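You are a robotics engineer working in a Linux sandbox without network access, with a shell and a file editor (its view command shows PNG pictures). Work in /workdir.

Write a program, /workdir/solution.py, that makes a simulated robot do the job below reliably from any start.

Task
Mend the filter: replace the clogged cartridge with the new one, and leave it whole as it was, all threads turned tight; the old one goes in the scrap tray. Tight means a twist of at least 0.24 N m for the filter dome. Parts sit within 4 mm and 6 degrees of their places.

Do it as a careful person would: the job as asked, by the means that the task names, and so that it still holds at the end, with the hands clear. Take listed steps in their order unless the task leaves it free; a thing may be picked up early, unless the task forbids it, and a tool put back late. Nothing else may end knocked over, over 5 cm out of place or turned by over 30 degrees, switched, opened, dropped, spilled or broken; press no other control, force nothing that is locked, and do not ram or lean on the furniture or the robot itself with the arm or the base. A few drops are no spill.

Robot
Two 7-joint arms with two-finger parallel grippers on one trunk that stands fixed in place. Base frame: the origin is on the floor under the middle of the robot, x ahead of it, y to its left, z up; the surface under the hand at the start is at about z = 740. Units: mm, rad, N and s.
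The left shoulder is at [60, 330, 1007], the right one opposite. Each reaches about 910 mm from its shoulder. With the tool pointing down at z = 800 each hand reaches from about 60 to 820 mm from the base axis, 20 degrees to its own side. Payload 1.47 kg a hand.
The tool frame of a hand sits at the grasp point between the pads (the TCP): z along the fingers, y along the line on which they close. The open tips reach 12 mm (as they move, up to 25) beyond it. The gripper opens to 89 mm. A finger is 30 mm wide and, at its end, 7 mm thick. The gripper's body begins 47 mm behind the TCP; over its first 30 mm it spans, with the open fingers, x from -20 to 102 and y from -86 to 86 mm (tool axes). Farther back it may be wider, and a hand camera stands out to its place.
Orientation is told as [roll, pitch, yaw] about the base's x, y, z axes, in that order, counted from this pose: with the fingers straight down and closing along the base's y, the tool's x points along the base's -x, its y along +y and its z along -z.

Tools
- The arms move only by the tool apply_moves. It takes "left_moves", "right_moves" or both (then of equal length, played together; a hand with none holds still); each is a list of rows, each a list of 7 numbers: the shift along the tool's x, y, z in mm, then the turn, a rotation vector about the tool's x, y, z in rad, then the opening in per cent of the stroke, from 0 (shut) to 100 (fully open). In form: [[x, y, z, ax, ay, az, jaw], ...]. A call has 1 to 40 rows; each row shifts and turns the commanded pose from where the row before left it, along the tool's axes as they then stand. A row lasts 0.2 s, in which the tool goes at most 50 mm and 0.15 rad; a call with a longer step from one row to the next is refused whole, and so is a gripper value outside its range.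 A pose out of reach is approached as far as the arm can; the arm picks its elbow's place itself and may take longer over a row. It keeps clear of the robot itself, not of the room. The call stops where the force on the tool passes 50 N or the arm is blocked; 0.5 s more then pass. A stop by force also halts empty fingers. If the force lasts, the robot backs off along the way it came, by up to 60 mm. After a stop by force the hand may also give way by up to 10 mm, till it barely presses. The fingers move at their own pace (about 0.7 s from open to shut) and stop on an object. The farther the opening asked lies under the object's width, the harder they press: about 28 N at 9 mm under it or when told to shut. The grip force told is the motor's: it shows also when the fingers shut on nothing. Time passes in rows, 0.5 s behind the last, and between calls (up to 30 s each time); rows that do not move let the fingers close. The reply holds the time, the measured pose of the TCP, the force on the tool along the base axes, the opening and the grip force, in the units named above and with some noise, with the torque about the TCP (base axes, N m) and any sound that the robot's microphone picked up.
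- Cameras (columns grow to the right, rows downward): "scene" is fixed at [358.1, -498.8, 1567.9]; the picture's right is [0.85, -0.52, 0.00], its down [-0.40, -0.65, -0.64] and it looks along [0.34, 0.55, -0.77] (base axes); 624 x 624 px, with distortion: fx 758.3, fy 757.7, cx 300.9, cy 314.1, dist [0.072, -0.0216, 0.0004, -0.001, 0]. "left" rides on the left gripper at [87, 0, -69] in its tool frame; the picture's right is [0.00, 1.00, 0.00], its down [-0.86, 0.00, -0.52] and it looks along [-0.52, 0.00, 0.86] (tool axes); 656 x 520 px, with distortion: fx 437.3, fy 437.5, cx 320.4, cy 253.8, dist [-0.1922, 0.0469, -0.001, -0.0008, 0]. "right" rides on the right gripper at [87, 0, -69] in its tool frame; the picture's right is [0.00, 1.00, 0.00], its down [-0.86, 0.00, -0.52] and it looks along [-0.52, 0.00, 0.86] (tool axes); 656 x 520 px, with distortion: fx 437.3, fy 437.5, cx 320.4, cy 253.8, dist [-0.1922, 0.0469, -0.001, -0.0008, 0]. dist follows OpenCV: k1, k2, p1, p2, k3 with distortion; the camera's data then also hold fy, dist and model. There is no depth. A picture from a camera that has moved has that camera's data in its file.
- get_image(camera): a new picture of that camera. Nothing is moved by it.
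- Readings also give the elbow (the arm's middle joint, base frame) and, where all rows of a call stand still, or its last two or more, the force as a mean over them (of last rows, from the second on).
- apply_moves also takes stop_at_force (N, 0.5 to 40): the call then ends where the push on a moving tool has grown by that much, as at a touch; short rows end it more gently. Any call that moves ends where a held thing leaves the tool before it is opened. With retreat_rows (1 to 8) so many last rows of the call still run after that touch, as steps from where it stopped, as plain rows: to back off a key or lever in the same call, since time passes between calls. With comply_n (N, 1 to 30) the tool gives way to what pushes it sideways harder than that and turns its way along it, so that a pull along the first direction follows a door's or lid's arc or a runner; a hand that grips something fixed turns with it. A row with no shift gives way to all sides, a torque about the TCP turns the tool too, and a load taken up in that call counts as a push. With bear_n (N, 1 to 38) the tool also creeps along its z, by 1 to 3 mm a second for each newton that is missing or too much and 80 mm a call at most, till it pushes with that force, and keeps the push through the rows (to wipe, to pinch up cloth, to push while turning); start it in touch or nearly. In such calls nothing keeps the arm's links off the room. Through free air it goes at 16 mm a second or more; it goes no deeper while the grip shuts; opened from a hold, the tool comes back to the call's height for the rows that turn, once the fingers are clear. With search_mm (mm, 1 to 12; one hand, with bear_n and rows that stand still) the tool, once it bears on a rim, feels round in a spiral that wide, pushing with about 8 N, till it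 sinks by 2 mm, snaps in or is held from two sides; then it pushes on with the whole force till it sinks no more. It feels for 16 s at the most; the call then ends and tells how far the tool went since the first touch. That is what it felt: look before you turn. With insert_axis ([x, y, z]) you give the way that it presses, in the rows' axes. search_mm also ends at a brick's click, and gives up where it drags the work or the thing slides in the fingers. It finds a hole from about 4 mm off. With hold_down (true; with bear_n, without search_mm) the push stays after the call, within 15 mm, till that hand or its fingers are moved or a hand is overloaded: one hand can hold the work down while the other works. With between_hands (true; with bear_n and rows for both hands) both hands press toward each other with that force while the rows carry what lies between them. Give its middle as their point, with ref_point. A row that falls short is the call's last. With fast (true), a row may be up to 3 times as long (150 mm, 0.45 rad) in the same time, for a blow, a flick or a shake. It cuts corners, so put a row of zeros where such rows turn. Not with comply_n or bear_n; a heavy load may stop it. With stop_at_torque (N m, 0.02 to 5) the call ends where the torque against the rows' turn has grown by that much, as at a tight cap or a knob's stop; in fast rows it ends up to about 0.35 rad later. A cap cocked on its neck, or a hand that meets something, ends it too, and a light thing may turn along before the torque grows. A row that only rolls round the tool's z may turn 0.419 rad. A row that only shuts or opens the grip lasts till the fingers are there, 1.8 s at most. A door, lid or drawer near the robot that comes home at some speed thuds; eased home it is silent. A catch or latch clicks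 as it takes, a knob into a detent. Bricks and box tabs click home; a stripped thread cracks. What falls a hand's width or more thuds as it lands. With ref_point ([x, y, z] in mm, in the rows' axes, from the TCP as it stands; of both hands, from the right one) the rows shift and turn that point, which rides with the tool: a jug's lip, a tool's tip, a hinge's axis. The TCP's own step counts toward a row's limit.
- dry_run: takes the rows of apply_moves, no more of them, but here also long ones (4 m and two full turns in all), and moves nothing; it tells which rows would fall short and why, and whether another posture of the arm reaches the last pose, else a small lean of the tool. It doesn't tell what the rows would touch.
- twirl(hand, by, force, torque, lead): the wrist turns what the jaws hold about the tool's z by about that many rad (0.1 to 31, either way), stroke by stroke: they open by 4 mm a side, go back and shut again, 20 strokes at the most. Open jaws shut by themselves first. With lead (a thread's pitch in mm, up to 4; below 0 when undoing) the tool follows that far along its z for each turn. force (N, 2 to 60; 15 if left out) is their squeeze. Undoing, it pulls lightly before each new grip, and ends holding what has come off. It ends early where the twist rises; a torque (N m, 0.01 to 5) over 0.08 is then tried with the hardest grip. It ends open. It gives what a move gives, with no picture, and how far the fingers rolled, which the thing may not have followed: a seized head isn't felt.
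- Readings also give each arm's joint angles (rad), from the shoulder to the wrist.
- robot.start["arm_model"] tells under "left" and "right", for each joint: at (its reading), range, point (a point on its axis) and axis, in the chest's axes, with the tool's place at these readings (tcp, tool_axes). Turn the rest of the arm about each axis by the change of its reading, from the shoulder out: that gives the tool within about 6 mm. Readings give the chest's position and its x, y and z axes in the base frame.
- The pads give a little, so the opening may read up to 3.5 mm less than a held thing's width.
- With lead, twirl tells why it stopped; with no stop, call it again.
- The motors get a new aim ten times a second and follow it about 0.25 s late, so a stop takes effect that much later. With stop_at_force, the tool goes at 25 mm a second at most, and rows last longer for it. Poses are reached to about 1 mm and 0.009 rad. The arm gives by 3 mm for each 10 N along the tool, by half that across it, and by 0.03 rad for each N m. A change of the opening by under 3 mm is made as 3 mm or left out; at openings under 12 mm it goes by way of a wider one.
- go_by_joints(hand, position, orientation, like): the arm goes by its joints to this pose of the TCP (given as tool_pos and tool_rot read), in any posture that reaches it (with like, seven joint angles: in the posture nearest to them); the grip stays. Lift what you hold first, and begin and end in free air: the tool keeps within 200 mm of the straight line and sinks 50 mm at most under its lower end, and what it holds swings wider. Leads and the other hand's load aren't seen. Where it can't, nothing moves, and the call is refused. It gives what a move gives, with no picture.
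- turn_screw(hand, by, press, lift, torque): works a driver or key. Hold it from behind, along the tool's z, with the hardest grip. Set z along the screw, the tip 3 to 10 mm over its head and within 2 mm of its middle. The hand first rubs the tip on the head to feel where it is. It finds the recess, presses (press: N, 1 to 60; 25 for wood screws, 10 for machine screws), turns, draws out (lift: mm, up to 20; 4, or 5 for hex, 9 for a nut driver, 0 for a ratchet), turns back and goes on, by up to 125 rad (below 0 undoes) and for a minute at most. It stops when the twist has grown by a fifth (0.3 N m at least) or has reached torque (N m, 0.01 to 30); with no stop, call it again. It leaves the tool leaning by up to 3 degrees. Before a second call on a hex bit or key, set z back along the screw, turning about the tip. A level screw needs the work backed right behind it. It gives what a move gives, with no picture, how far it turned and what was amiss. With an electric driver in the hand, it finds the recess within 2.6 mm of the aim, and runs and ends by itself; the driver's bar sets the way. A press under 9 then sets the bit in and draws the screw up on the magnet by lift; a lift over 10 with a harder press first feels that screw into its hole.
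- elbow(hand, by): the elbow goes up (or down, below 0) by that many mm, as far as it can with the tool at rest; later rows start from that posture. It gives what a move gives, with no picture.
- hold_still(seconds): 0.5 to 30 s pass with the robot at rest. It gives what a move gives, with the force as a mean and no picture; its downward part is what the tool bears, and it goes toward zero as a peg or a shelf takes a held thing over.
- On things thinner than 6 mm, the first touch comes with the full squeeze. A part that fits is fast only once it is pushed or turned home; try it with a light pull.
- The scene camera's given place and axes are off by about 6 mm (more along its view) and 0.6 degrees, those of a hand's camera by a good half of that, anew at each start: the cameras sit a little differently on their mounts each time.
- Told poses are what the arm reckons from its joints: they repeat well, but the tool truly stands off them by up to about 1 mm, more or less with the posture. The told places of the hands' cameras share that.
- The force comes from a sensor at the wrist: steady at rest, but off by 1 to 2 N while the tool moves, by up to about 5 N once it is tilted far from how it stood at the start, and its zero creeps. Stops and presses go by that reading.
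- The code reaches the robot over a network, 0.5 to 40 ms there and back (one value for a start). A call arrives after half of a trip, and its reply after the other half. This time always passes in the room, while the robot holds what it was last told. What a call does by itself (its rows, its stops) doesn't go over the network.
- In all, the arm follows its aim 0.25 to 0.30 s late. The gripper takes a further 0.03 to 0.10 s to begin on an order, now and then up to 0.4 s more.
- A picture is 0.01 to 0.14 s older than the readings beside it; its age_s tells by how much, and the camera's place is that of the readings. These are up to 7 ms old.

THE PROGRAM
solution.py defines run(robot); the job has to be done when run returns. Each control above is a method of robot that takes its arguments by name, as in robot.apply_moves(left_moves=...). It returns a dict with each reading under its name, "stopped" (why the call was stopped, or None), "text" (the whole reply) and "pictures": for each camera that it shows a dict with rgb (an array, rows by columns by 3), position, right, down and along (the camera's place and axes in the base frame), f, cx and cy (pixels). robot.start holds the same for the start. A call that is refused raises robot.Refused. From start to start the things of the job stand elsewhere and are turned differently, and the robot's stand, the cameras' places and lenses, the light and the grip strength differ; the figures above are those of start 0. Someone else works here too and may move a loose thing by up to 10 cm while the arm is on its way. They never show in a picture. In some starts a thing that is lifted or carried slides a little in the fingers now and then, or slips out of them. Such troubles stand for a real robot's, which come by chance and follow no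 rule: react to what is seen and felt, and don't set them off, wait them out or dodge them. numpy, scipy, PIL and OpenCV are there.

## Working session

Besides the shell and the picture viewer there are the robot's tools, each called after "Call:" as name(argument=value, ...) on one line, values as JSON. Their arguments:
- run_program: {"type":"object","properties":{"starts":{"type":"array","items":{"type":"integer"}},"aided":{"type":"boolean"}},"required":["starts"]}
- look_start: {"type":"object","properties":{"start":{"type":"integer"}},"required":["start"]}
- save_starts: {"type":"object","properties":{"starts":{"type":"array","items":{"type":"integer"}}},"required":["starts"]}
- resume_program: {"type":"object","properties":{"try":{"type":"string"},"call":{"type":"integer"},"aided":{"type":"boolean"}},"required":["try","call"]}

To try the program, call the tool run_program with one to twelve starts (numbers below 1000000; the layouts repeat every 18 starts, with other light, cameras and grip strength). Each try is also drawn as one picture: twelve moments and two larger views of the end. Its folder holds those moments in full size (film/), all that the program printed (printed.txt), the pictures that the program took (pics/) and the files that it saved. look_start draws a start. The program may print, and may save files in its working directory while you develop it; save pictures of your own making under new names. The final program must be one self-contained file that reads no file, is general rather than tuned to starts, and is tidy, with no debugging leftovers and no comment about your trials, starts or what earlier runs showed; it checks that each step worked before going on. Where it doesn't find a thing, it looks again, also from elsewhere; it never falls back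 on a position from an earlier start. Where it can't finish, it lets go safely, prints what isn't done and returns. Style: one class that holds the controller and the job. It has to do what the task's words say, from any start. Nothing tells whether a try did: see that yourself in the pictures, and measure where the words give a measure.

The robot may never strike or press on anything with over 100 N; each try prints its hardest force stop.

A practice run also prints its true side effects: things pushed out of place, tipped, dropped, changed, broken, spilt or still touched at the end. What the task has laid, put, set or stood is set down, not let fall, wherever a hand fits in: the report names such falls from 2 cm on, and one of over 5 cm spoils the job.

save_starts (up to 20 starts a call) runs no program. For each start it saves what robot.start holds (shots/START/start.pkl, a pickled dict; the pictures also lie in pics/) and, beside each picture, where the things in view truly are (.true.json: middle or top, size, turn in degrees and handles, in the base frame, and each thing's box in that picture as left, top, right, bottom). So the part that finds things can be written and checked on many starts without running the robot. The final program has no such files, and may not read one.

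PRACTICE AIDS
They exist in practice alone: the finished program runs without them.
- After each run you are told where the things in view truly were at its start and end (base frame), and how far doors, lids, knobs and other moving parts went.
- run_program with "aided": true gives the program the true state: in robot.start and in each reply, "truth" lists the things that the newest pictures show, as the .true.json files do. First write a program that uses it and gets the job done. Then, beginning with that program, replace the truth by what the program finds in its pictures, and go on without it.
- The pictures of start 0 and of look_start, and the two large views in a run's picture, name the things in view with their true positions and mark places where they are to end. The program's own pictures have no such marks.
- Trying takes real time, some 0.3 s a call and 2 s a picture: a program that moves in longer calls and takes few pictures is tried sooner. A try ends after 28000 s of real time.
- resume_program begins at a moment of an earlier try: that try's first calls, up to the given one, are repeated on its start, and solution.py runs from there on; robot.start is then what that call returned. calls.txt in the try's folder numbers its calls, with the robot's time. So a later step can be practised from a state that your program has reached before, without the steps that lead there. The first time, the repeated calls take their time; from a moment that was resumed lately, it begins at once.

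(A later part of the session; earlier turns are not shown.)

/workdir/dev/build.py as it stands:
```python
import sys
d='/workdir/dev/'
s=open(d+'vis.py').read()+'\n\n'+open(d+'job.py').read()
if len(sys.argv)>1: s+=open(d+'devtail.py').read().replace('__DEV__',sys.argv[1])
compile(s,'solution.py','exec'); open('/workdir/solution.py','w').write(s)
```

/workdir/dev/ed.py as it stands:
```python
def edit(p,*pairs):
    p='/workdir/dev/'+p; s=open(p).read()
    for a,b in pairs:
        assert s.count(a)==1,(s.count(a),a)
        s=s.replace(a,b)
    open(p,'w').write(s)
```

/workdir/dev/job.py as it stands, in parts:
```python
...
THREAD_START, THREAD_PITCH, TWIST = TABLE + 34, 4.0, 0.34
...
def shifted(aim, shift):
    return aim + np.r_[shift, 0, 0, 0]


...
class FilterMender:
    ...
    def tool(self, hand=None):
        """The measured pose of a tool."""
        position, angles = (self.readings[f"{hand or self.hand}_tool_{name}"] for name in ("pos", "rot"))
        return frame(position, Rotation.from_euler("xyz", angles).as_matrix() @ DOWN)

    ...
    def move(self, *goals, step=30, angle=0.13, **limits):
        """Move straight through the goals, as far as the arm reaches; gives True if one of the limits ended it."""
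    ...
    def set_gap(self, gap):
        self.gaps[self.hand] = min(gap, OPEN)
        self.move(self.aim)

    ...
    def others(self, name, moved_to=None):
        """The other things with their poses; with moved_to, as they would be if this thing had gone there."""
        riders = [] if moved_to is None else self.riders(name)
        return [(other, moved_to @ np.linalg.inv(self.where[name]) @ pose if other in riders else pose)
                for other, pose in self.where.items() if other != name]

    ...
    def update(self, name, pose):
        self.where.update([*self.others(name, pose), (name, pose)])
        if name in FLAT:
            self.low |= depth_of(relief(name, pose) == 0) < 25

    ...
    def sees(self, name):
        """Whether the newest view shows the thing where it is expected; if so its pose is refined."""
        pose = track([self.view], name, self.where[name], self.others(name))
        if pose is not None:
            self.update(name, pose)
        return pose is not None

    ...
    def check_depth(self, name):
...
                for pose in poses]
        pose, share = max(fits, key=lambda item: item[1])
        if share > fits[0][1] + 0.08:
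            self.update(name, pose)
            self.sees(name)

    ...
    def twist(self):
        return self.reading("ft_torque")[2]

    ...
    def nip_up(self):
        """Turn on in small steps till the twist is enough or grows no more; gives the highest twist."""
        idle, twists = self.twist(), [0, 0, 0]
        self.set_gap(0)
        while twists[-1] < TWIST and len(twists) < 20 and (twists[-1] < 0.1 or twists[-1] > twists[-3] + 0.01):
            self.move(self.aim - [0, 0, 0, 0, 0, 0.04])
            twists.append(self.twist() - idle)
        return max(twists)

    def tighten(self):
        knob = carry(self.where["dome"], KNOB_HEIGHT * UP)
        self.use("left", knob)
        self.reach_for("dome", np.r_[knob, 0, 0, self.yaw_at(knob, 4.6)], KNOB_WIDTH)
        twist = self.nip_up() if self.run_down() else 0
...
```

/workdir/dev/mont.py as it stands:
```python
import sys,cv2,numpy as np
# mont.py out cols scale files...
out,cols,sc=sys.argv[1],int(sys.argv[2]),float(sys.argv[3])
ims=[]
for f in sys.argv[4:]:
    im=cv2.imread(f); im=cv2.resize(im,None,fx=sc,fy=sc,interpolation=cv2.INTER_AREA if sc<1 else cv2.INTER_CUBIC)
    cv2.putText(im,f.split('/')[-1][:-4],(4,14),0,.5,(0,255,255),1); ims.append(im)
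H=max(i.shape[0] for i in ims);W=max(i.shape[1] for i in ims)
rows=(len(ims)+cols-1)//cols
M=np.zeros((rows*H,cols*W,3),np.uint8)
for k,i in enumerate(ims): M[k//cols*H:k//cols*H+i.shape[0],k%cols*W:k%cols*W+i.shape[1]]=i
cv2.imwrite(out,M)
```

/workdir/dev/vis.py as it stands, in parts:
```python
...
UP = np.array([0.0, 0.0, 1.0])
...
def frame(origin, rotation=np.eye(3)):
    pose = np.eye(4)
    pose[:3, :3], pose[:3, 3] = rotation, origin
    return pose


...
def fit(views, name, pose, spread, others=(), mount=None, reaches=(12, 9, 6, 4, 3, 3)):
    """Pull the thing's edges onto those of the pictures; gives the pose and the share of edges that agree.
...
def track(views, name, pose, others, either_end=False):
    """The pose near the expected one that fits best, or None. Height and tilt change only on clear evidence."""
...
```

```bash
cd /workdir/dev && python3 - <<'EOF'
from ed import edit
edit('job.py',("""        poses = [frame(-drop * UP) @ self.where[name] for drop in range(0, 55, 5)]
        fits = [fit([self.view], name, pose, (3, 4, 0.001, 0.001), self.others(name, pose), reaches=(7, 5, 4, 3, 3))
                for pose in poses]
""","""        poses = [self.where[name]] + [frame(-drop * UP) @ self.tool() @ self.grip for drop in range(0, 49, 2)]
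        fits = [fit([self.view], name, pose, (3, 3, 0.001, 0.001), self.others(name, pose), reaches=(6, 4, 3, 3))
                for pose in poses]
"""))
EOF
cd /workdir && python3 dev/build.py; export OMP_NUM_THREADS=1 OPENBLAS_NUM_THREADS=1; timeout 280 python3 dev/g4.py a; timeout 290 python3 dev/g4.py b | head -24
```

```text
old wrong 43 unseen 0 of 162 time 0.2
new wrong 12 unseen 0 of 162 time 0.4
(121, 166, 36, 20, [(True, -9, 0.2), (True, -9, 0.4)])
(122, 74, 40, 12, [(True, -23, 0.2), (True, -23, 0.4)])
(122, 74, 40, 16, [(True, -23, 0.2), (True, -23, 0.5)])
(122, 74, 40, 28, [(True, -12, 0.2), (True, -12, 0.4)])
(122, 77, 40, 0, [(True, -52, 0.2), (True, -52, 0.4)])
(122, 77, 40, 4, [(True, -29, 0.2), (True, -29, 0.4)])
(122, 77, 40, 8, [(True, -30, 0.2), (True, -30, 0.4)])
(122, 77, 40, 12, [(True, -25, 0.2), (True, -25, 0.4)])
(122, 77, 40, 16, [(True, -25, 0.2), (True, -25, 0.5)])
(122, 77, 40, 20, [(True, -9, 0.2), (True, -9, 0.4)])
(122, 77, 40, 24, [(True, -9, 0.2), (True, -9, 0.5)])
(122, 77, 40, 28, [(True, -9, 0.2), (True, -9, 0.4)])
old wrong 122 unseen 0 of 196 time 0.2
new wrong 30 unseen 0 of 196 time 0.6
(106, 93, 0, 20, [(True, -8, 0.2), (True, -8, 0.5)])
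(106, 96, -1, 24, [(True, -21, 0.2), (True, -21, 0.4)])
(107, 75, 3, 20, [(True, -30, 0.2), (True, -30, 0.4)])
(107, 143, -2, 20, [(True, -31, 0.2), (True, -31, 0.4)])
(109, 73, 0, 20, [(True, -25, 0.2), (True, -25, 0.4)])
(110, 75, 0, 14, [(True, -7, 0.2), (True, -7, 0.5)])
(110, 75, 0, 20, [(True, -7, 0.2), (True, -7, 0.4)])
(111, 66, 0, 24, [(True, -24, 0.2), (True, -24, 0.4)])
(112, 71, 0, 14, [(True, -18, 0.2), (True, -18, 0.4)])
(112, 71, 0, 20, [(True, -18, 0.2), (True, -18, 0.4)])
(112, 165, 0, 14, [(True, -18, 0.2), (True, -18, 0.4)])
(114, 70, 0, 24, [(True, -26, 0.2), (True, -26, 0.4)])
(114, 73, 0, 20, [(True, -30, 0.2), (True, -30, 0.4)])
(115, 102, 7, 11, [(True, -9, 0.2), (True, -9, 0.5)])
(116, 145, 1, 14, [(True, -25, 0.2), (True, -25, 0.4)])
(119, 74, 0, 24, [(True, -26, 0.2), (True, -26, 0.5)])
(119, 77, 0, 20, [(True, -26, 0.2), (True, -26, 0.4)])
(120, 94, 1, 24, [(True, -25, 0.1), (True, -25, 0.4)])
(121, 73, 0, 20, [(True, -20, 0.2), (True, -20, 0.5)])
(122, 74, 40, 24, [(True, -23, 0.2), (True, -23, 0.4)])
(122, 77, 40, 14, [(True, -9, 0.2), (True, -9, 0.5)])
(122, 77, 40, 20, [(True, -9, 0.2), (True, -9, 0.5)])
```

```bash
cd /workdir/dev && python3 - <<'EOF'
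from ed import edit
edit('job.py',("""        poses = [self.where[name]] + [frame(-drop * UP) @ self.tool() @ self.grip for drop in range(0, 49, 2)]
        fits = [fit([self.view], name, pose, (3, 3, 0.001, 0.001), self.others(name, pose), reaches=(6, 4, 3, 3))
                for pose in poses]
        pose, share = max(fits, key=lambda item: item[1])
        if share > fits[0][1] + 0.08:
            self.update(name, pose)
            self.sees(name)
""","""        lower = [frame(-drop * UP) @ self.tool() @ self.grip for drop in range(8, 49, 8)]
        rivals = [track([self.view], name, pose, self.others(name, pose)) for pose in lower]
        fits = [fit([self.view], name, pose, (1, 1, 0.001, 0.001), self.others(name, pose), reaches=(3,))
                for pose in (self.where[name], *rivals) if pose is not None]
        pose, share = max(fits, key=lambda item: item[1])
        if share > fits[0][1] + 0.08:
            self.update(name, pose)
"""))
EOF
cd /workdir && python3 dev/build.py; export OMP_NUM_THREADS=1 OPENBLAS_NUM_THREADS=1; timeout 280 python3 dev/g4.py a; timeout 290 python3 dev/g4.py b | head -24
```

```text
old wrong 43 unseen 0 of 162 time 0.2
new wrong 0 unseen 0 of 162 time 1.3
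old wrong 122 unseen 0 of 196 time 0.2
new wrong 6 unseen 0 of 196 time 1.4
(107, 143, -2, 20, [(True, -31, 0.2), (True, -31, 1.4)])
(112, 165, 0, 14, [(True, -18, 0.2), (True, -18, 1.5)])
(124, 159, 0, 20, [(True, -22, 0.2), (True, -22, 1.4)])
(124, 162, 0, 11, [(True, -23, 0.2), (True, -23, 1.4)])
(124, 162, 0, 24, [(True, -23, 0.2), (True, -23, 1.3)])
(126, 162, 0, 24, [(True, -27, 0.2), (True, -27, 1.4)])
```

```bash
cd /workdir && cp solution.py dev/final_3.py && diff dev/final_2.py solution.py; awk 'length>120' solution.py | wc -l
```

```text
1118a1119,1120
>         if name == "cage":
>             self.check_depth(name)
1122a1125,1134
> 
>     def check_depth(self, name):
>         """A lattice matches a picture at many heights: take a lower one if the edges agree clearly better there."""
>         lower = [frame(-drop * UP) @ self.tool() @ self.grip for drop in range(8, 49, 8)]
>         rivals = [track([self.view], name, pose, self.others(name, pose)) for pose in lower]
>         fits = [fit([self.view], name, pose, (1, 1, 0.001, 0.001), self.others(name, pose), reaches=(3,))
>                 for pose in (self.where[name], *rivals) if pose is not None]
>         pose, share = max(fits, key=lambda item: item[1])
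>         if share > fits[0][1] + 0.08:
>             self.update(name, pose)
0
```

Call:
run_program(starts=[121,130,131,132,133,134])

```text
start 121: the program ran to its end; ended at 478 s after 205 calls; force stops 0; side effects: none; picture: runs/041_start121/film.png
truly, at the start (base frame, mm): water filter middle [684.0, 115.0, 810.0], turned -111.0 degrees; new cartridge middle [579.0, 395.0, 794.0], turned 74.0 degrees; cartridge cage middle [692.0, 161.0, 816.0], turned -111.0 degrees; sealing stopper middle [692.0, 161.0, 865.0], turned -111.0 degrees; filter dome middle [692.0, 161.0, 841.0], turned -111.0 degrees; clogged cartridge middle [692.0, 161.0, 814.0], turned -111.0 degrees; scrap top [627.0, -145.0, 744.0], turned -97.0 degrees; scrap tray middle [627.0, -145.0, 760.0], turned -97.0 degrees; network plug middle [566.0, -338.0, 746.0], turned 90.0 degrees; bottom letter boxes door middle [547.0, -506.0, 1070.0], turned to 0.0 degrees (shut 0.0, open 105.0); network plug middle [566.0, -382.0, 746.0], turned 90.0 degrees; power plug middle [568.0, -438.0, 745.0], turned 90.0 degrees
truly, at the end (base frame, mm): water filter middle [684.0, 116.0, 810.0], turned -111.0 degrees; new cartridge middle [693.0, 162.0, 814.0], turned 50.0 degrees; cartridge cage middle [693.0, 161.0, 816.0], turned -116.0 degrees; filter dome middle [693.0, 162.0, 841.0], turned 99.0 degrees; clogged cartridge middle [628.0, -145.0, 794.0], turned 172.0 degrees; scrap top [627.0, -145.0, 744.0], turned -97.0 degrees; bottom letter boxes door middle [547.0, -506.0, 1070.0], turned to 0.0 degrees (shut 0.0, open 105.0); network plug middle [566.0, -338.0, 746.0], turned 90.0 degrees; network plug middle [566.0, -382.0, 746.0], turned 90.0 degrees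; scrap tray middle [627.0, -145.0, 760.0], turned -97.0 degrees; power plug middle [568.0, -438.0, 745.0], turned 90.0 degrees; power plug middle [568.0, -482.0, 745.0], turned 90.0 degrees; blue network lead middle [698.0, -360.0, 743.0]; steel dish middle [579.0, 395.0, 745.0], turned -106.0 degrees; black power lead middle [698.0, -460.0, 742.0]
truly, parts that move: bottom letter boxes door turns from 0 (shut) to 105 (open) degrees: 0 at the start, 0 to 0 on the way, 0 at the end
The dome is on its seat and took a twist of 0.37 N m.
The filter is mended.

start 130: the program ran to its end; ended at 496 s after 215 calls; force stops 0; side effects: none; picture: runs/041_start130/film.png
truly, at the start (base frame, mm): water filter middle [715.0, 24.0, 810.0], turned -64.0 degrees; new cartridge middle [718.0, 298.0, 794.0], turned 72.0 degrees; cartridge cage middle [687.0, 62.0, 816.0], turned -64.0 degrees; filter dome middle [687.0, 62.0, 841.0], turned -64.0 degrees; clogged cartridge middle [687.0, 62.0, 814.0], turned -64.0 degrees; scrap top [645.0, -261.0, 744.0], turned -117.0 degrees; scrap tray middle [645.0, -261.0, 760.0], turned -117.0 degrees; network plug middle [616.0, -438.0, 746.0], turned 90.0 degrees; steel dish middle [718.0, 298.0, 745.0], turned -108.0 degrees
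truly, at the end (base frame, mm): water filter middle [715.0, 24.0, 810.0], turned -66.0 degrees; new cartridge middle [689.0, 63.0, 814.0], turned 48.0 degrees; cartridge cage middle [690.0, 62.0, 816.0], turned -68.0 degrees; filter dome middle [689.0, 63.0, 841.0], turned 139.0 degrees; clogged cartridge middle [645.0, -264.0, 794.0], turned -131.0 degrees; scrap top [645.0, -261.0, 744.0], turned -117.0 degrees; bottom letter boxes door middle [597.0, -606.0, 1070.0], turned to 0.0 degrees (shut 0.0, open 105.0); network plug middle [616.0, -438.0, 746.0], turned 90.0 degrees; scrap tray middle [645.0, -261.0, 760.0], turned -117.0 degrees; network plug middle [616.0, -482.0, 746.0], turned 90.0 degrees; power plug middle [618.0, -538.0, 745.0], turned 90.0 degrees; power plug middle [618.0, -582.0, 745.0], turned 90.0 degrees; blue network lead middle [748.0, -460.0, 743.0]
truly, parts that move: bottom letter boxes door turns from 0 (shut) to 105 (open) degrees: 0 at the start, 0 to 0 on the way, 0 at the end
The dome is on its seat and took a twist of 0.35 N m.
The filter is mended.

start 131: the program ran to its end; ended at 679 s after 292 calls; force stops 0; side effects: none; picture: runs/041_start131/film.png
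truly, at the start (base frame, mm): water filter middle [644.0, 86.0, 810.0], turned -154.0 degrees; new cartridge middle [647.0, 359.0, 794.0], turned 125.0 degrees; cartridge cage middle [682.0, 114.0, 816.0], turned -154.0 degrees; filter dome middle [682.0, 114.0, 841.0], turned -154.0 degrees; clogged cartridge middle [682.0, 114.0, 814.0], turned -154.0 degrees; scrap top [629.0, -239.0, 744.0], turned -89.0 degrees; scrap tray middle [629.0, -239.0, 760.0], turned -89.0 degrees
truly, at the end (base frame, mm): water filter middle [645.0, 86.0, 810.0], turned -155.0 degrees; new cartridge middle [684.0, 113.0, 814.0], turned 89.0 degrees; cartridge cage middle [683.0, 114.0, 816.0], turned -157.0 degrees; filter dome middle [683.0, 113.0, 841.0], turned 159.0 degrees; clogged cartridge middle [630.0, -239.0, 794.0], turned 143.0 degrees; scrap top [629.0, -239.0, 744.0], turned -89.0 degrees; scrap tray middle [629.0, -239.0, 760.0], turned -89.0 degrees; bottom letter boxes door middle [597.0, -556.0, 1070.0], turned to 0.0 degrees (shut 0.0, open 105.0); network plug middle [616.0, -388.0, 746.0], turned 90.0 degrees; network plug middle [616.0, -432.0, 746.0], turned 90.0 degrees; power plug middle [618.0, -488.0, 745.0], turned 90.0 degrees; steel dish middle [647.0, 359.0, 745.0], turned -55.0 degrees; power plug middle [618.0, -532.0, 745.0], turned 90.0 degrees; blue network lead middle [748.0, -410.0, 743.0]
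truly, parts that move: bottom letter boxes door turns from 0 (shut) to 105 (open) degrees: 0 at the start, 0 to 0 on the way, 0 at the end
Trouble: the dome slipped out of the fingers
Trouble: the new cartridge slipped out of the fingers
Trouble: the new cartridge slipped out of the fingers
The dome is on its seat and took a twist of 0.35 N m.
The filter is mended.

start 132: the program ran to its end; ended at 527 s after 215 calls; force stops 0; side effects: none; picture: runs/041_start132/film.png
truly, at the start (base frame, mm): water filter middle [598.0, 32.0, 810.0], turned -71.0 degrees; new cartridge middle [613.0, 245.0, 794.0], turned 109.0 degrees; cartridge cage middle [575.0, 73.0, 816.0], turned -71.0 degrees; filter dome middle [575.0, 73.0, 841.0], turned -71.0 degrees; clogged cartridge middle [575.0, 73.0, 814.0], turned -71.0 degrees; scrap top [600.0, -272.0, 744.0], turned -112.0 degrees; steel dish middle [613.0, 245.0, 745.0], turned -71.0 degrees; scrap tray middle [600.0, -272.0, 760.0], turned -112.0 degrees
truly, at the end (base frame, mm): water filter middle [598.0, 33.0, 810.0], turned -71.0 degrees; new cartridge middle [576.0, 73.0, 814.0], turned 92.0 degrees; cartridge cage middle [574.0, 73.0, 816.0], turned -72.0 degrees; filter dome middle [575.0, 73.0, 841.0], turned 117.0 degrees; clogged cartridge middle [600.0, -271.0, 794.0], turned -103.0 degrees; scrap top [600.0, -272.0, 744.0], turned -112.0 degrees; scrap tray middle [600.0, -272.0, 760.0], turned -112.0 degrees; network plug middle [616.0, -488.0, 746.0], turned 90.0 degrees; steel dish middle [613.0, 245.0, 745.0], turned -71.0 degrees; network plug middle [616.0, -532.0, 746.0], turned 90.0 degrees; power plug middle [618.0, -588.0, 745.0], turned 90.0 degrees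; blue network lead middle [748.0, -510.0, 743.0]
Trouble: the dome is not screwed tight
The dome is on its seat and took a twist of 0.36 N m.
The filter is mended.

start 133: the program ran to its end; ended at 460 s after 186 calls; force stops 0; side effects: none; picture: runs/041_start133/film.png
truly, at the start (base frame, mm): water filter middle [591.0, -65.0, 810.0], turned -85.0 degrees; new cartridge middle [630.0, 330.0, 794.0], turned 61.0 degrees; cartridge cage middle [578.0, -19.0, 816.0], turned -85.0 degrees; filter dome middle [578.0, -19.0, 841.0], turned -85.0 degrees; clogged cartridge middle [578.0, -19.0, 814.0], turned -85.0 degrees; scrap top [573.0, -300.0, 744.0], turned -92.0 degrees
truly, at the end (base frame, mm): water filter middle [592.0, -62.0, 810.0], turned -85.0 degrees; new cartridge middle [580.0, -18.0, 814.0], turned 27.0 degrees; cartridge cage middle [581.0, -17.0, 816.0], turned -84.0 degrees; filter dome middle [580.0, -17.0, 841.0], turned 106.0 degrees; clogged cartridge middle [574.0, -302.0, 794.0], turned -112.0 degrees; scrap top [573.0, -300.0, 744.0], turned -92.0 degrees; bottom letter boxes door middle [547.0, -606.0, 1070.0], turned to 0.0 degrees (shut 0.0, open 105.0); scrap tray middle [573.0, -300.0, 760.0], turned -92.0 degrees; network plug middle [566.0, -438.0, 746.0], turned 90.0 degrees; network plug middle [566.0, -482.0, 746.0], turned 90.0 degrees; power plug middle [568.0, -538.0, 745.0], turned 90.0 degrees; power plug middle [568.0, -582.0, 745.0], turned 90.0 degrees; blue network lead middle [698.0, -460.0, 743.0]; black power lead middle [698.0, -560.0, 742.0]
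truly, parts that move: bottom letter boxes door turns from 0 (shut) to 105 (open) degrees: 0 at the start, 0 to 0 on the way, 0 at the end
The dome is on its seat and took a twist of 0.29 N m.
The filter is mended.

start 134: the program ran to its end; ended at 539 s after 240 calls; force stops 0; side effects: none; picture: runs/041_start134/film.png
truly, at the start (base frame, mm): water filter middle [589.0, -50.0, 810.0], turned -101.0 degrees; new cartridge middle [673.0, 279.0, 794.0], turned 100.0 degrees; cartridge cage middle [589.0, -3.0, 816.0], turned -101.0 degrees; filter dome middle [589.0, -3.0, 841.0], turned -101.0 degrees; clogged cartridge middle [589.0, -3.0, 814.0], turned -101.0 degrees; scrap top [627.0, -296.0, 744.0], turned -63.0 degrees; scrap tray middle [627.0, -296.0, 760.0], turned -63.0 degrees; steel dish middle [673.0, 279.0, 745.0], turned -80.0 degrees; network plug middle [566.0, -438.0, 746.0], turned 90.0 degrees
truly, at the end (base frame, mm): water filter middle [589.0, -50.0, 810.0], turned -101.0 degrees; new cartridge middle [590.0, -3.0, 814.0], turned 72.0 degrees; cartridge cage middle [589.0, -2.0, 816.0], turned -102.0 degrees; filter dome middle [589.0, -3.0, 841.0], turned 87.0 degrees; clogged cartridge middle [627.0, -296.0, 794.0], turned -132.0 degrees; scrap top [627.0, -296.0, 744.0], turned -63.0 degrees; network plug middle [566.0, -438.0, 746.0], turned 90.0 degrees; scrap tray middle [627.0, -296.0, 760.0], turned -63.0 degrees; network plug middle [566.0, -482.0, 746.0], turned 90.0 degrees; power plug middle [568.0, -538.0, 745.0], turned 90.0 degrees; power plug middle [568.0, -582.0, 745.0], turned 90.0 degrees; blue network lead middle [698.0, -460.0, 743.0]; black power lead middle [698.0,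 -560.0, 742.0]; steel dish middle [673.0, 279.0, 745.0], turned -80.0 degrees
The dome is on its seat and took a twist of 0.37 N m.
The filter is mended.
```

```bash
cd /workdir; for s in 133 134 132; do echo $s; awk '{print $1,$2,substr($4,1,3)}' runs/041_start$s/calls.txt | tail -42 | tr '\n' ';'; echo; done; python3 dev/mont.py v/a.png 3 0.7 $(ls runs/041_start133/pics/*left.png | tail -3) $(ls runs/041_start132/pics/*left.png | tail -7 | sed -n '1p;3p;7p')
```

```text
133
145 323.0 dry;146 328.4 app;147 328.4 get;148 334.4 app;149 335.5 app;150 337.1 app;151 338.7 app;152 340.2 app;153 341.8 app;154 341.8 get;155 349.9 app;156 349.9 get;157 352.6 app;158 352.6 get;159 354.1 app;160 355.4 app;161 365.4 app;162 366.8 app;163 373.9 app;164 375.5 app;165 387.2 app;166 389.5 app;167 396.6 app;168 398.0 app;169 411.4 app;170 413.6 app;171 420.8 app;172 422.1 app;173 432.6 app;174 433.9 app;175 440.1 app;176 441.5 app;177 442.6 app;178 443.8 app;179 444.9 app;180 446.1 app;181 447.3 app;182 448.6 app;183 450.2 app;184 451.8 app;185 451.8 get;186 459.9 app;
134
199 407.7 get;200 413.7 app;201 414.9 app;202 416.4 app;203 418.0 app;204 419.8 app;205 421.2 app;206 421.2 get;207 429.3 app;208 429.3 get;209 432.0 app;210 432.0 get;211 433.5 app;212 434.7 app;213 436.3 app;214 447.2 app;215 448.6 app;216 455.8 app;217 457.4 app;218 467.2 app;219 468.6 app;220 475.7 app;221 477.1 app;222 488.9 app;223 490.5 app;224 497.6 app;225 499.2 app;226 509.6 app;227 510.9 app;228 517.1 app;229 518.7 app;230 519.9 app;231 521.0 app;232 522.2 app;233 523.4 app;234 524.6 app;235 525.8 app;236 527.1 app;237 528.9 app;238 530.5 app;239 530.5 get;240 538.6 app;
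132
174 404.1 app;175 417.8 app;176 419.6 app;177 426.8 app;178 428.1 app;179 437.9 app;180 440.1 app;181 447.3 app;182 449.3 app;183 450.8 app;184 452.2 app;185 452.2 get;186 460.5 app;187 460.5 get;188 462.4 app;189 462.4 get;190 470.5 app;191 470.5 get;192 473.2 app;193 473.2 get;194 474.7 app;195 475.8 app;196 477.4 app;197 490.3 app;198 491.7 app;199 498.9 app;200 500.2 app;201 502.8 app;202 504.6 app;203 506.4 app;204 507.9 app;205 509.1 app;206 510.2 app;207 511.4 app;208 512.5 app;209 513.7 app;210 514.9 app;211 516.2 app;212 517.8 app;213 519.4 app;214 519.4 get;215 527.1 app;
```

View /workdir/v/a.png

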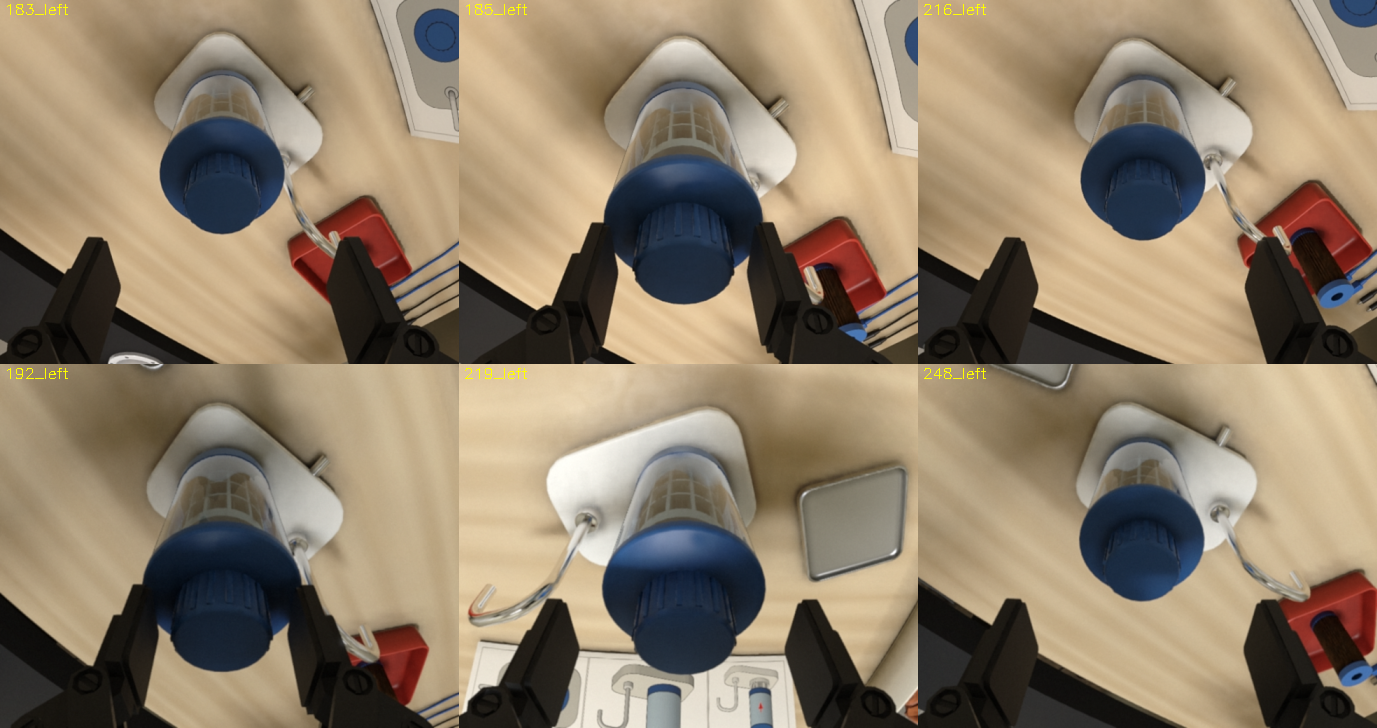

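```bash
cd /workdir && cat > solution.py <<'EOF'
import numpy as np
def run(robot):
    def show(tag, r):
        print(tag, 'T', r['left_ft_torque'], 'F', r['left_wrist_force'], 'yaw', r['left_tool_rot'][2], 'gap', r['left_finger_gap'], 'grip', r['left_grasp_force'], r.get('stopped'))
    show('start', robot.start)
    for _ in range(3):
        show('idle', robot.apply_moves(left_moves=[[0, 0, 0, 0, 0, 0, 60]] * 3))
    show('shut', robot.apply_moves(left_moves=[[0, 0, 0, 0, 0, 0, 0]] * 3))
    for k in range(11):
        show(k, robot.apply_moves(left_moves=[[0, 0, 0, 0, 0, 0.04, 0]] + [[0] * 7] * 2))
    for _ in range(3):
        show('rest', robot.apply_moves(left_moves=[[0] * 7] * 3))
EOF
```

```text
(no output)
```

Call:
resume_program(try="041_start133", call=175)

```text
start 133: the program ran to its end; ended at 461 s after 18 calls; force stops 0; side effects: wf dome is still touched; picture: runs/042_start133/film.png
truly, at the start (base frame, mm): water filter middle [591.0, -65.0, 810.0], turned -85.0 degrees; new cartridge middle [630.0, 330.0, 794.0], turned 61.0 degrees; cartridge cage middle [578.0, -19.0, 816.0], turned -85.0 degrees; filter dome middle [578.0, -19.0, 841.0], turned -85.0 degrees; clogged cartridge middle [578.0, -19.0, 814.0], turned -85.0 degrees; scrap top [573.0, -300.0, 744.0], turned -92.0 degrees
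truly, at the end (base frame, mm): water filter middle [588.0, -63.0, 810.0], turned -88.0 degrees; new cartridge middle [579.0, -17.0, 814.0], turned 24.0 degrees; cartridge cage middle [579.0, -17.0, 816.0], turned -87.0 degrees; filter dome middle [578.0, -17.0, 841.0], turned 93.0 degrees; clogged cartridge middle [574.0, -302.0, 794.0], turned -112.0 degrees; scrap top [573.0, -300.0, 744.0], turned -92.0 degrees; bottom letter boxes door middle [547.0, -606.0, 1070.0], turned to 0.0 degrees (shut 0.0, open 105.0); filter leaflet middle [855.0, -3.0, 873.0], turned -101.0 degrees; scrap tray middle [573.0, -300.0, 760.0], turned -92.0 degrees; network plug middle [566.0, -438.0, 746.0], turned 90.0 degrees; network plug middle [566.0, -482.0, 746.0], turned 90.0 degrees; power plug middle [568.0, -538.0, 745.0], turned 90.0 degrees; power plug middle [568.0, -582.0, 745.0], turned 90.0 degrees; blue network lead middle [698.0, -460.0, 743.0]; steel dish middle [630.0, 330.0, 745.0], turned -119.0 degrees; black power lead middle [698.0, -560.0, 742.0]
truly, parts that move: bottom letter boxes door turns from 0 (shut) to 105 (open) degrees: 0 at the start, 0 to 0 on the way, 0 at the end
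start T [0.12, 0.09, -0.01] F [0.6, -0.7, 0.7] yaw -2.273 gap 53.4 grip 0.1 None
idle T [0.12, 0.08, -0.01] F [0.6, -0.7, 0.6] yaw -2.273 gap 53.4 grip 0.0 None
idle T [0.13, 0.09, -0.01] F [0.6, -0.8, 0.5] yaw -2.273 gap 53.4 grip 0.2 None
idle T [0.11, 0.09, -0.01] F [0.7, -0.7, 0.7] yaw -2.273 gap 53.4 grip 0.1 None
shut T [0.11, 0.09, -0.01] F [1.3, -1.3, 3.0] yaw -2.273 gap 37.4 grip 27.4 None
0 T [0.13, 0.1, 0.17] F [0.7, -1.1, 3.2] yaw -2.303 gap 37.4 grip 28.2 None
1 T [0.14, 0.12, 0.21] F [0.8, -1.2, 3.2] yaw -2.344 gap 37.4 grip 27.8 None
2 T [0.16, 0.13, 0.24] F [2.7, -3.1, 2.6] yaw -2.382 gap 37.4 grip 28.4 None
3 T [0.15, 0.13, 0.27] F [2.8, -3.4, 2.2] yaw -2.422 gap 37.4 grip 28.2 None
4 T [0.15, 0.12, 0.24] F [2.9, -3.8, 0.7] yaw -2.462 gap 37.4 grip 27.8 None
5 T [0.17, 0.09, 0.23] F [2.8, -3.6, 0.9] yaw -2.501 gap 37.4 grip 27.8 None
6 T [0.15, 0.09, 0.36] F [1.7, -3.4, 1.0] yaw -2.538 gap 37.4 grip 28.1 None
7 T [0.15, 0.09, 0.36] F [1.1, -3.6, 1.1] yaw -2.578 gap 37.4 grip 27.8 None
8 T [0.15, 0.12, 0.38] F [0.9, -3.6, 1.4] yaw -2.622 gap 37.4 grip 27.8 None
9 T [0.14, 0.1, 0.39] F [1.0, -3.5, 1.5] yaw -2.656 gap 37.4 grip 28.0 None
10 T [0.12, 0.13, 0.37] F [0.3, -3.5, 1.2] yaw -2.696 gap 37.4 grip 27.3 None
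rest T [0.11, 0.11, 0.36] F [0.2, -3.3, 1.3] yaw -2.696 gap 37.4 grip 27.4 None
rest T [0.11, 0.12, 0.35] F [0.3, -3.3, 1.2] yaw -2.696 gap 37.4 grip 27.6 None
rest T [0.1, 0.13, 0.34] F [0.3, -3.3, 1.2] yaw -2.698 gap 37.4 grip 27.9 None
```

```bash
cd /workdir && cp dev/final_3.py solution.py
```

```text
(no output)
```

```bash
cd /workdir && cat > solution.py <<'EOF'
import numpy as np
def run(robot):
    def show(tag, r):
        print(tag, 'T', r['left_ft_torque'][2], 'F', r['left_wrist_force'], 'yaw', r['left_tool_rot'][2], 'pos', r['left_tool_pos'], r.get('stopped'))
    show('start', robot.start)
    show('shut', robot.apply_moves(left_moves=[[0, 0, 0, 0, 0, 0, 0]] * 3))
    show('press', robot.apply_moves(left_moves=[[0, 0, 2, 0, 0, 0, 0]] + [[0] * 7] * 2))
    for k in range(9):
        show(k, robot.apply_moves(left_moves=[[0, 0, 0, 0, 0, 0.04, 0]] + [[0] * 7] * 2))
    show('up', robot.apply_moves(left_moves=[[0, 0, -2, 0, 0, 0, 0]] + [[0] * 7] * 2))
    show('open', robot.apply_moves(left_moves=[[0, 0, 0, 0, 0, 0, 65]] * 3))
EOF
```

```text
(no output)
```

Call:
resume_program(try="041_start133", call=175)

```text
start 133: the program ran to its end; ended at 456 s after 13 calls; force stops 0; side effects: none; picture: runs/043_start133/film.png
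truly, at the start (base frame, mm): water filter middle [591.0, -65.0, 810.0], turned -85.0 degrees; new cartridge middle [630.0, 330.0, 794.0], turned 61.0 degrees; cartridge cage middle [578.0, -19.0, 816.0], turned -85.0 degrees; filter dome middle [578.0, -19.0, 841.0], turned -85.0 degrees; clogged cartridge middle [578.0, -19.0, 814.0], turned -85.0 degrees; scrap top [573.0, -300.0, 744.0], turned -92.0 degrees
truly, at the end (base frame, mm): water filter middle [593.0, -62.0, 810.0], turned -85.0 degrees; new cartridge middle [580.0, -17.0, 814.0], turned 27.0 degrees; cartridge cage middle [581.0, -17.0, 816.0], turned -84.0 degrees; filter dome middle [580.0, -17.0, 841.0], turned 97.0 degrees; clogged cartridge middle [574.0, -302.0, 794.0], turned -112.0 degrees; scrap top [573.0, -300.0, 744.0], turned -92.0 degrees; bottom letter boxes door middle [547.0, -606.0, 1070.0], turned to 0.0 degrees (shut 0.0, open 105.0); filter leaflet middle [855.0, -3.0, 873.0], turned -101.0 degrees; scrap tray middle [573.0, -300.0, 760.0], turned -92.0 degrees; network plug middle [566.0, -438.0, 746.0], turned 90.0 degrees; network plug middle [566.0, -482.0, 746.0], turned 90.0 degrees; power plug middle [568.0, -538.0, 745.0], turned 90.0 degrees; power plug middle [568.0, -582.0, 745.0], turned 90.0 degrees; blue network lead middle [698.0, -460.0, 743.0]; steel dish middle [630.0, 330.0, 745.0], turned -119.0 degrees; black power lead middle [698.0, -560.0, 742.0]
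truly, parts that move: bottom letter boxes door turns from 0 (shut) to 105 (open) degrees: 0 at the start, 0 to 0 on the way, 0 at the end
start T -0.01 F [0.6, -0.7, 0.7] yaw -2.273 pos [580.5, -14.7, 919.7] None
shut T -0.01 F [1.8, -1.6, 0.6] yaw -2.271 pos [580.7, -14.9, 919.9] None
press T -0.01 F [0.1, -0.6, 3.8] yaw -2.271 pos [580.7, -14.9, 919.9] None
0 T 0.17 F [-0.8, -0.3, 5.5] yaw -2.304 pos [580.8, -15.0, 919.8] None
1 T 0.21 F [1.2, -2.2, 4.7] yaw -2.346 pos [580.8, -15.0, 919.8] None
2 T 0.25 F [1.5, -2.4, 4.4] yaw -2.382 pos [580.8, -15.0, 919.8] None
3 T 0.29 F [2.1, -3.0, 3.1] yaw -2.423 pos [580.8, -15.0, 919.7] None
4 T 0.32 F [2.0, -3.0, 3.2] yaw -2.463 pos [580.9, -15.1, 919.7] None
5 T 0.36 F [2.1, -2.7, 3.2] yaw -2.501 pos [580.9, -15.1, 919.7] None
6 T 0.41 F [2.1, -2.8, 3.2] yaw -2.541 pos [580.9, -15.2, 919.6] None
7 T 0.43 F [1.8, -3.5, 3.1] yaw -2.576 pos [580.9, -15.2, 919.6] None
8 T 0.42 F [2.1, -3.4, 3.0] yaw -2.618 pos [581.0, -15.2, 919.5] None
up T 0.23 F [2.8, -3.8, 0.6] yaw -2.625 pos [580.9, -15.3, 919.5] None
open T -0.01 F [0.8, -0.8, 0.6] yaw -2.634 pos [580.4, -14.6, 919.6] None
```

```bash
cd /workdir && cp dev/final_3.py solution.py
```

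```text
(no output)
```

```bash
cd /workdir/dev && python3 - <<'EOF'
from ed import edit
edit('job.py',('''        """Turn on in small steps till the twist is enough or grows no more; gives the highest twist."""
        idle, twists = self.twist(), [0, 0, 0]
        self.set_gap(0)
        while twists[-1] < TWIST and len(twists) < 20 and (twists[-1] < 0.1 or twists[-1] > twists[-3] + 0.01):
            self.move(self.aim - [0, 0, 0, 0, 0, 0.04])
            twists.append(self.twist() - idle)
        return max(twists)
''','''        """Turn on in small steps till the twist is enough or grows no more; gives the highest twist.

        The hand bears down lightly meanwhile, so that the loose base holds on the table."""
        idle, twists = self.twist(), [0, 0, 0, 0]
        self.set_gap(0)
        self.move(shifted(self.aim, -2.5 * UP))
        while twists[-1] < TWIST and len(twists) < 20 and (twists[-1] < 0.1 or twists[-1] > twists[-4] + 0.01):
            self.move(self.aim - [0, 0, 0, 0, 0, 0.04])
            twists.append(self.twist() - idle)
        self.move(shifted(self.aim, 2.5 * UP))
        return max(twists)
'''))
EOF
cd /workdir && python3 dev/build.py && cp solution.py dev/final_4.py && diff dev/final_3.py solution.py | wc -l; awk 'length>120' solution.py | wc -l; python3 -m pyflakes solution.py 2>&1 | head
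```

```text
15
0
python3.13: No module named pyflakes
```

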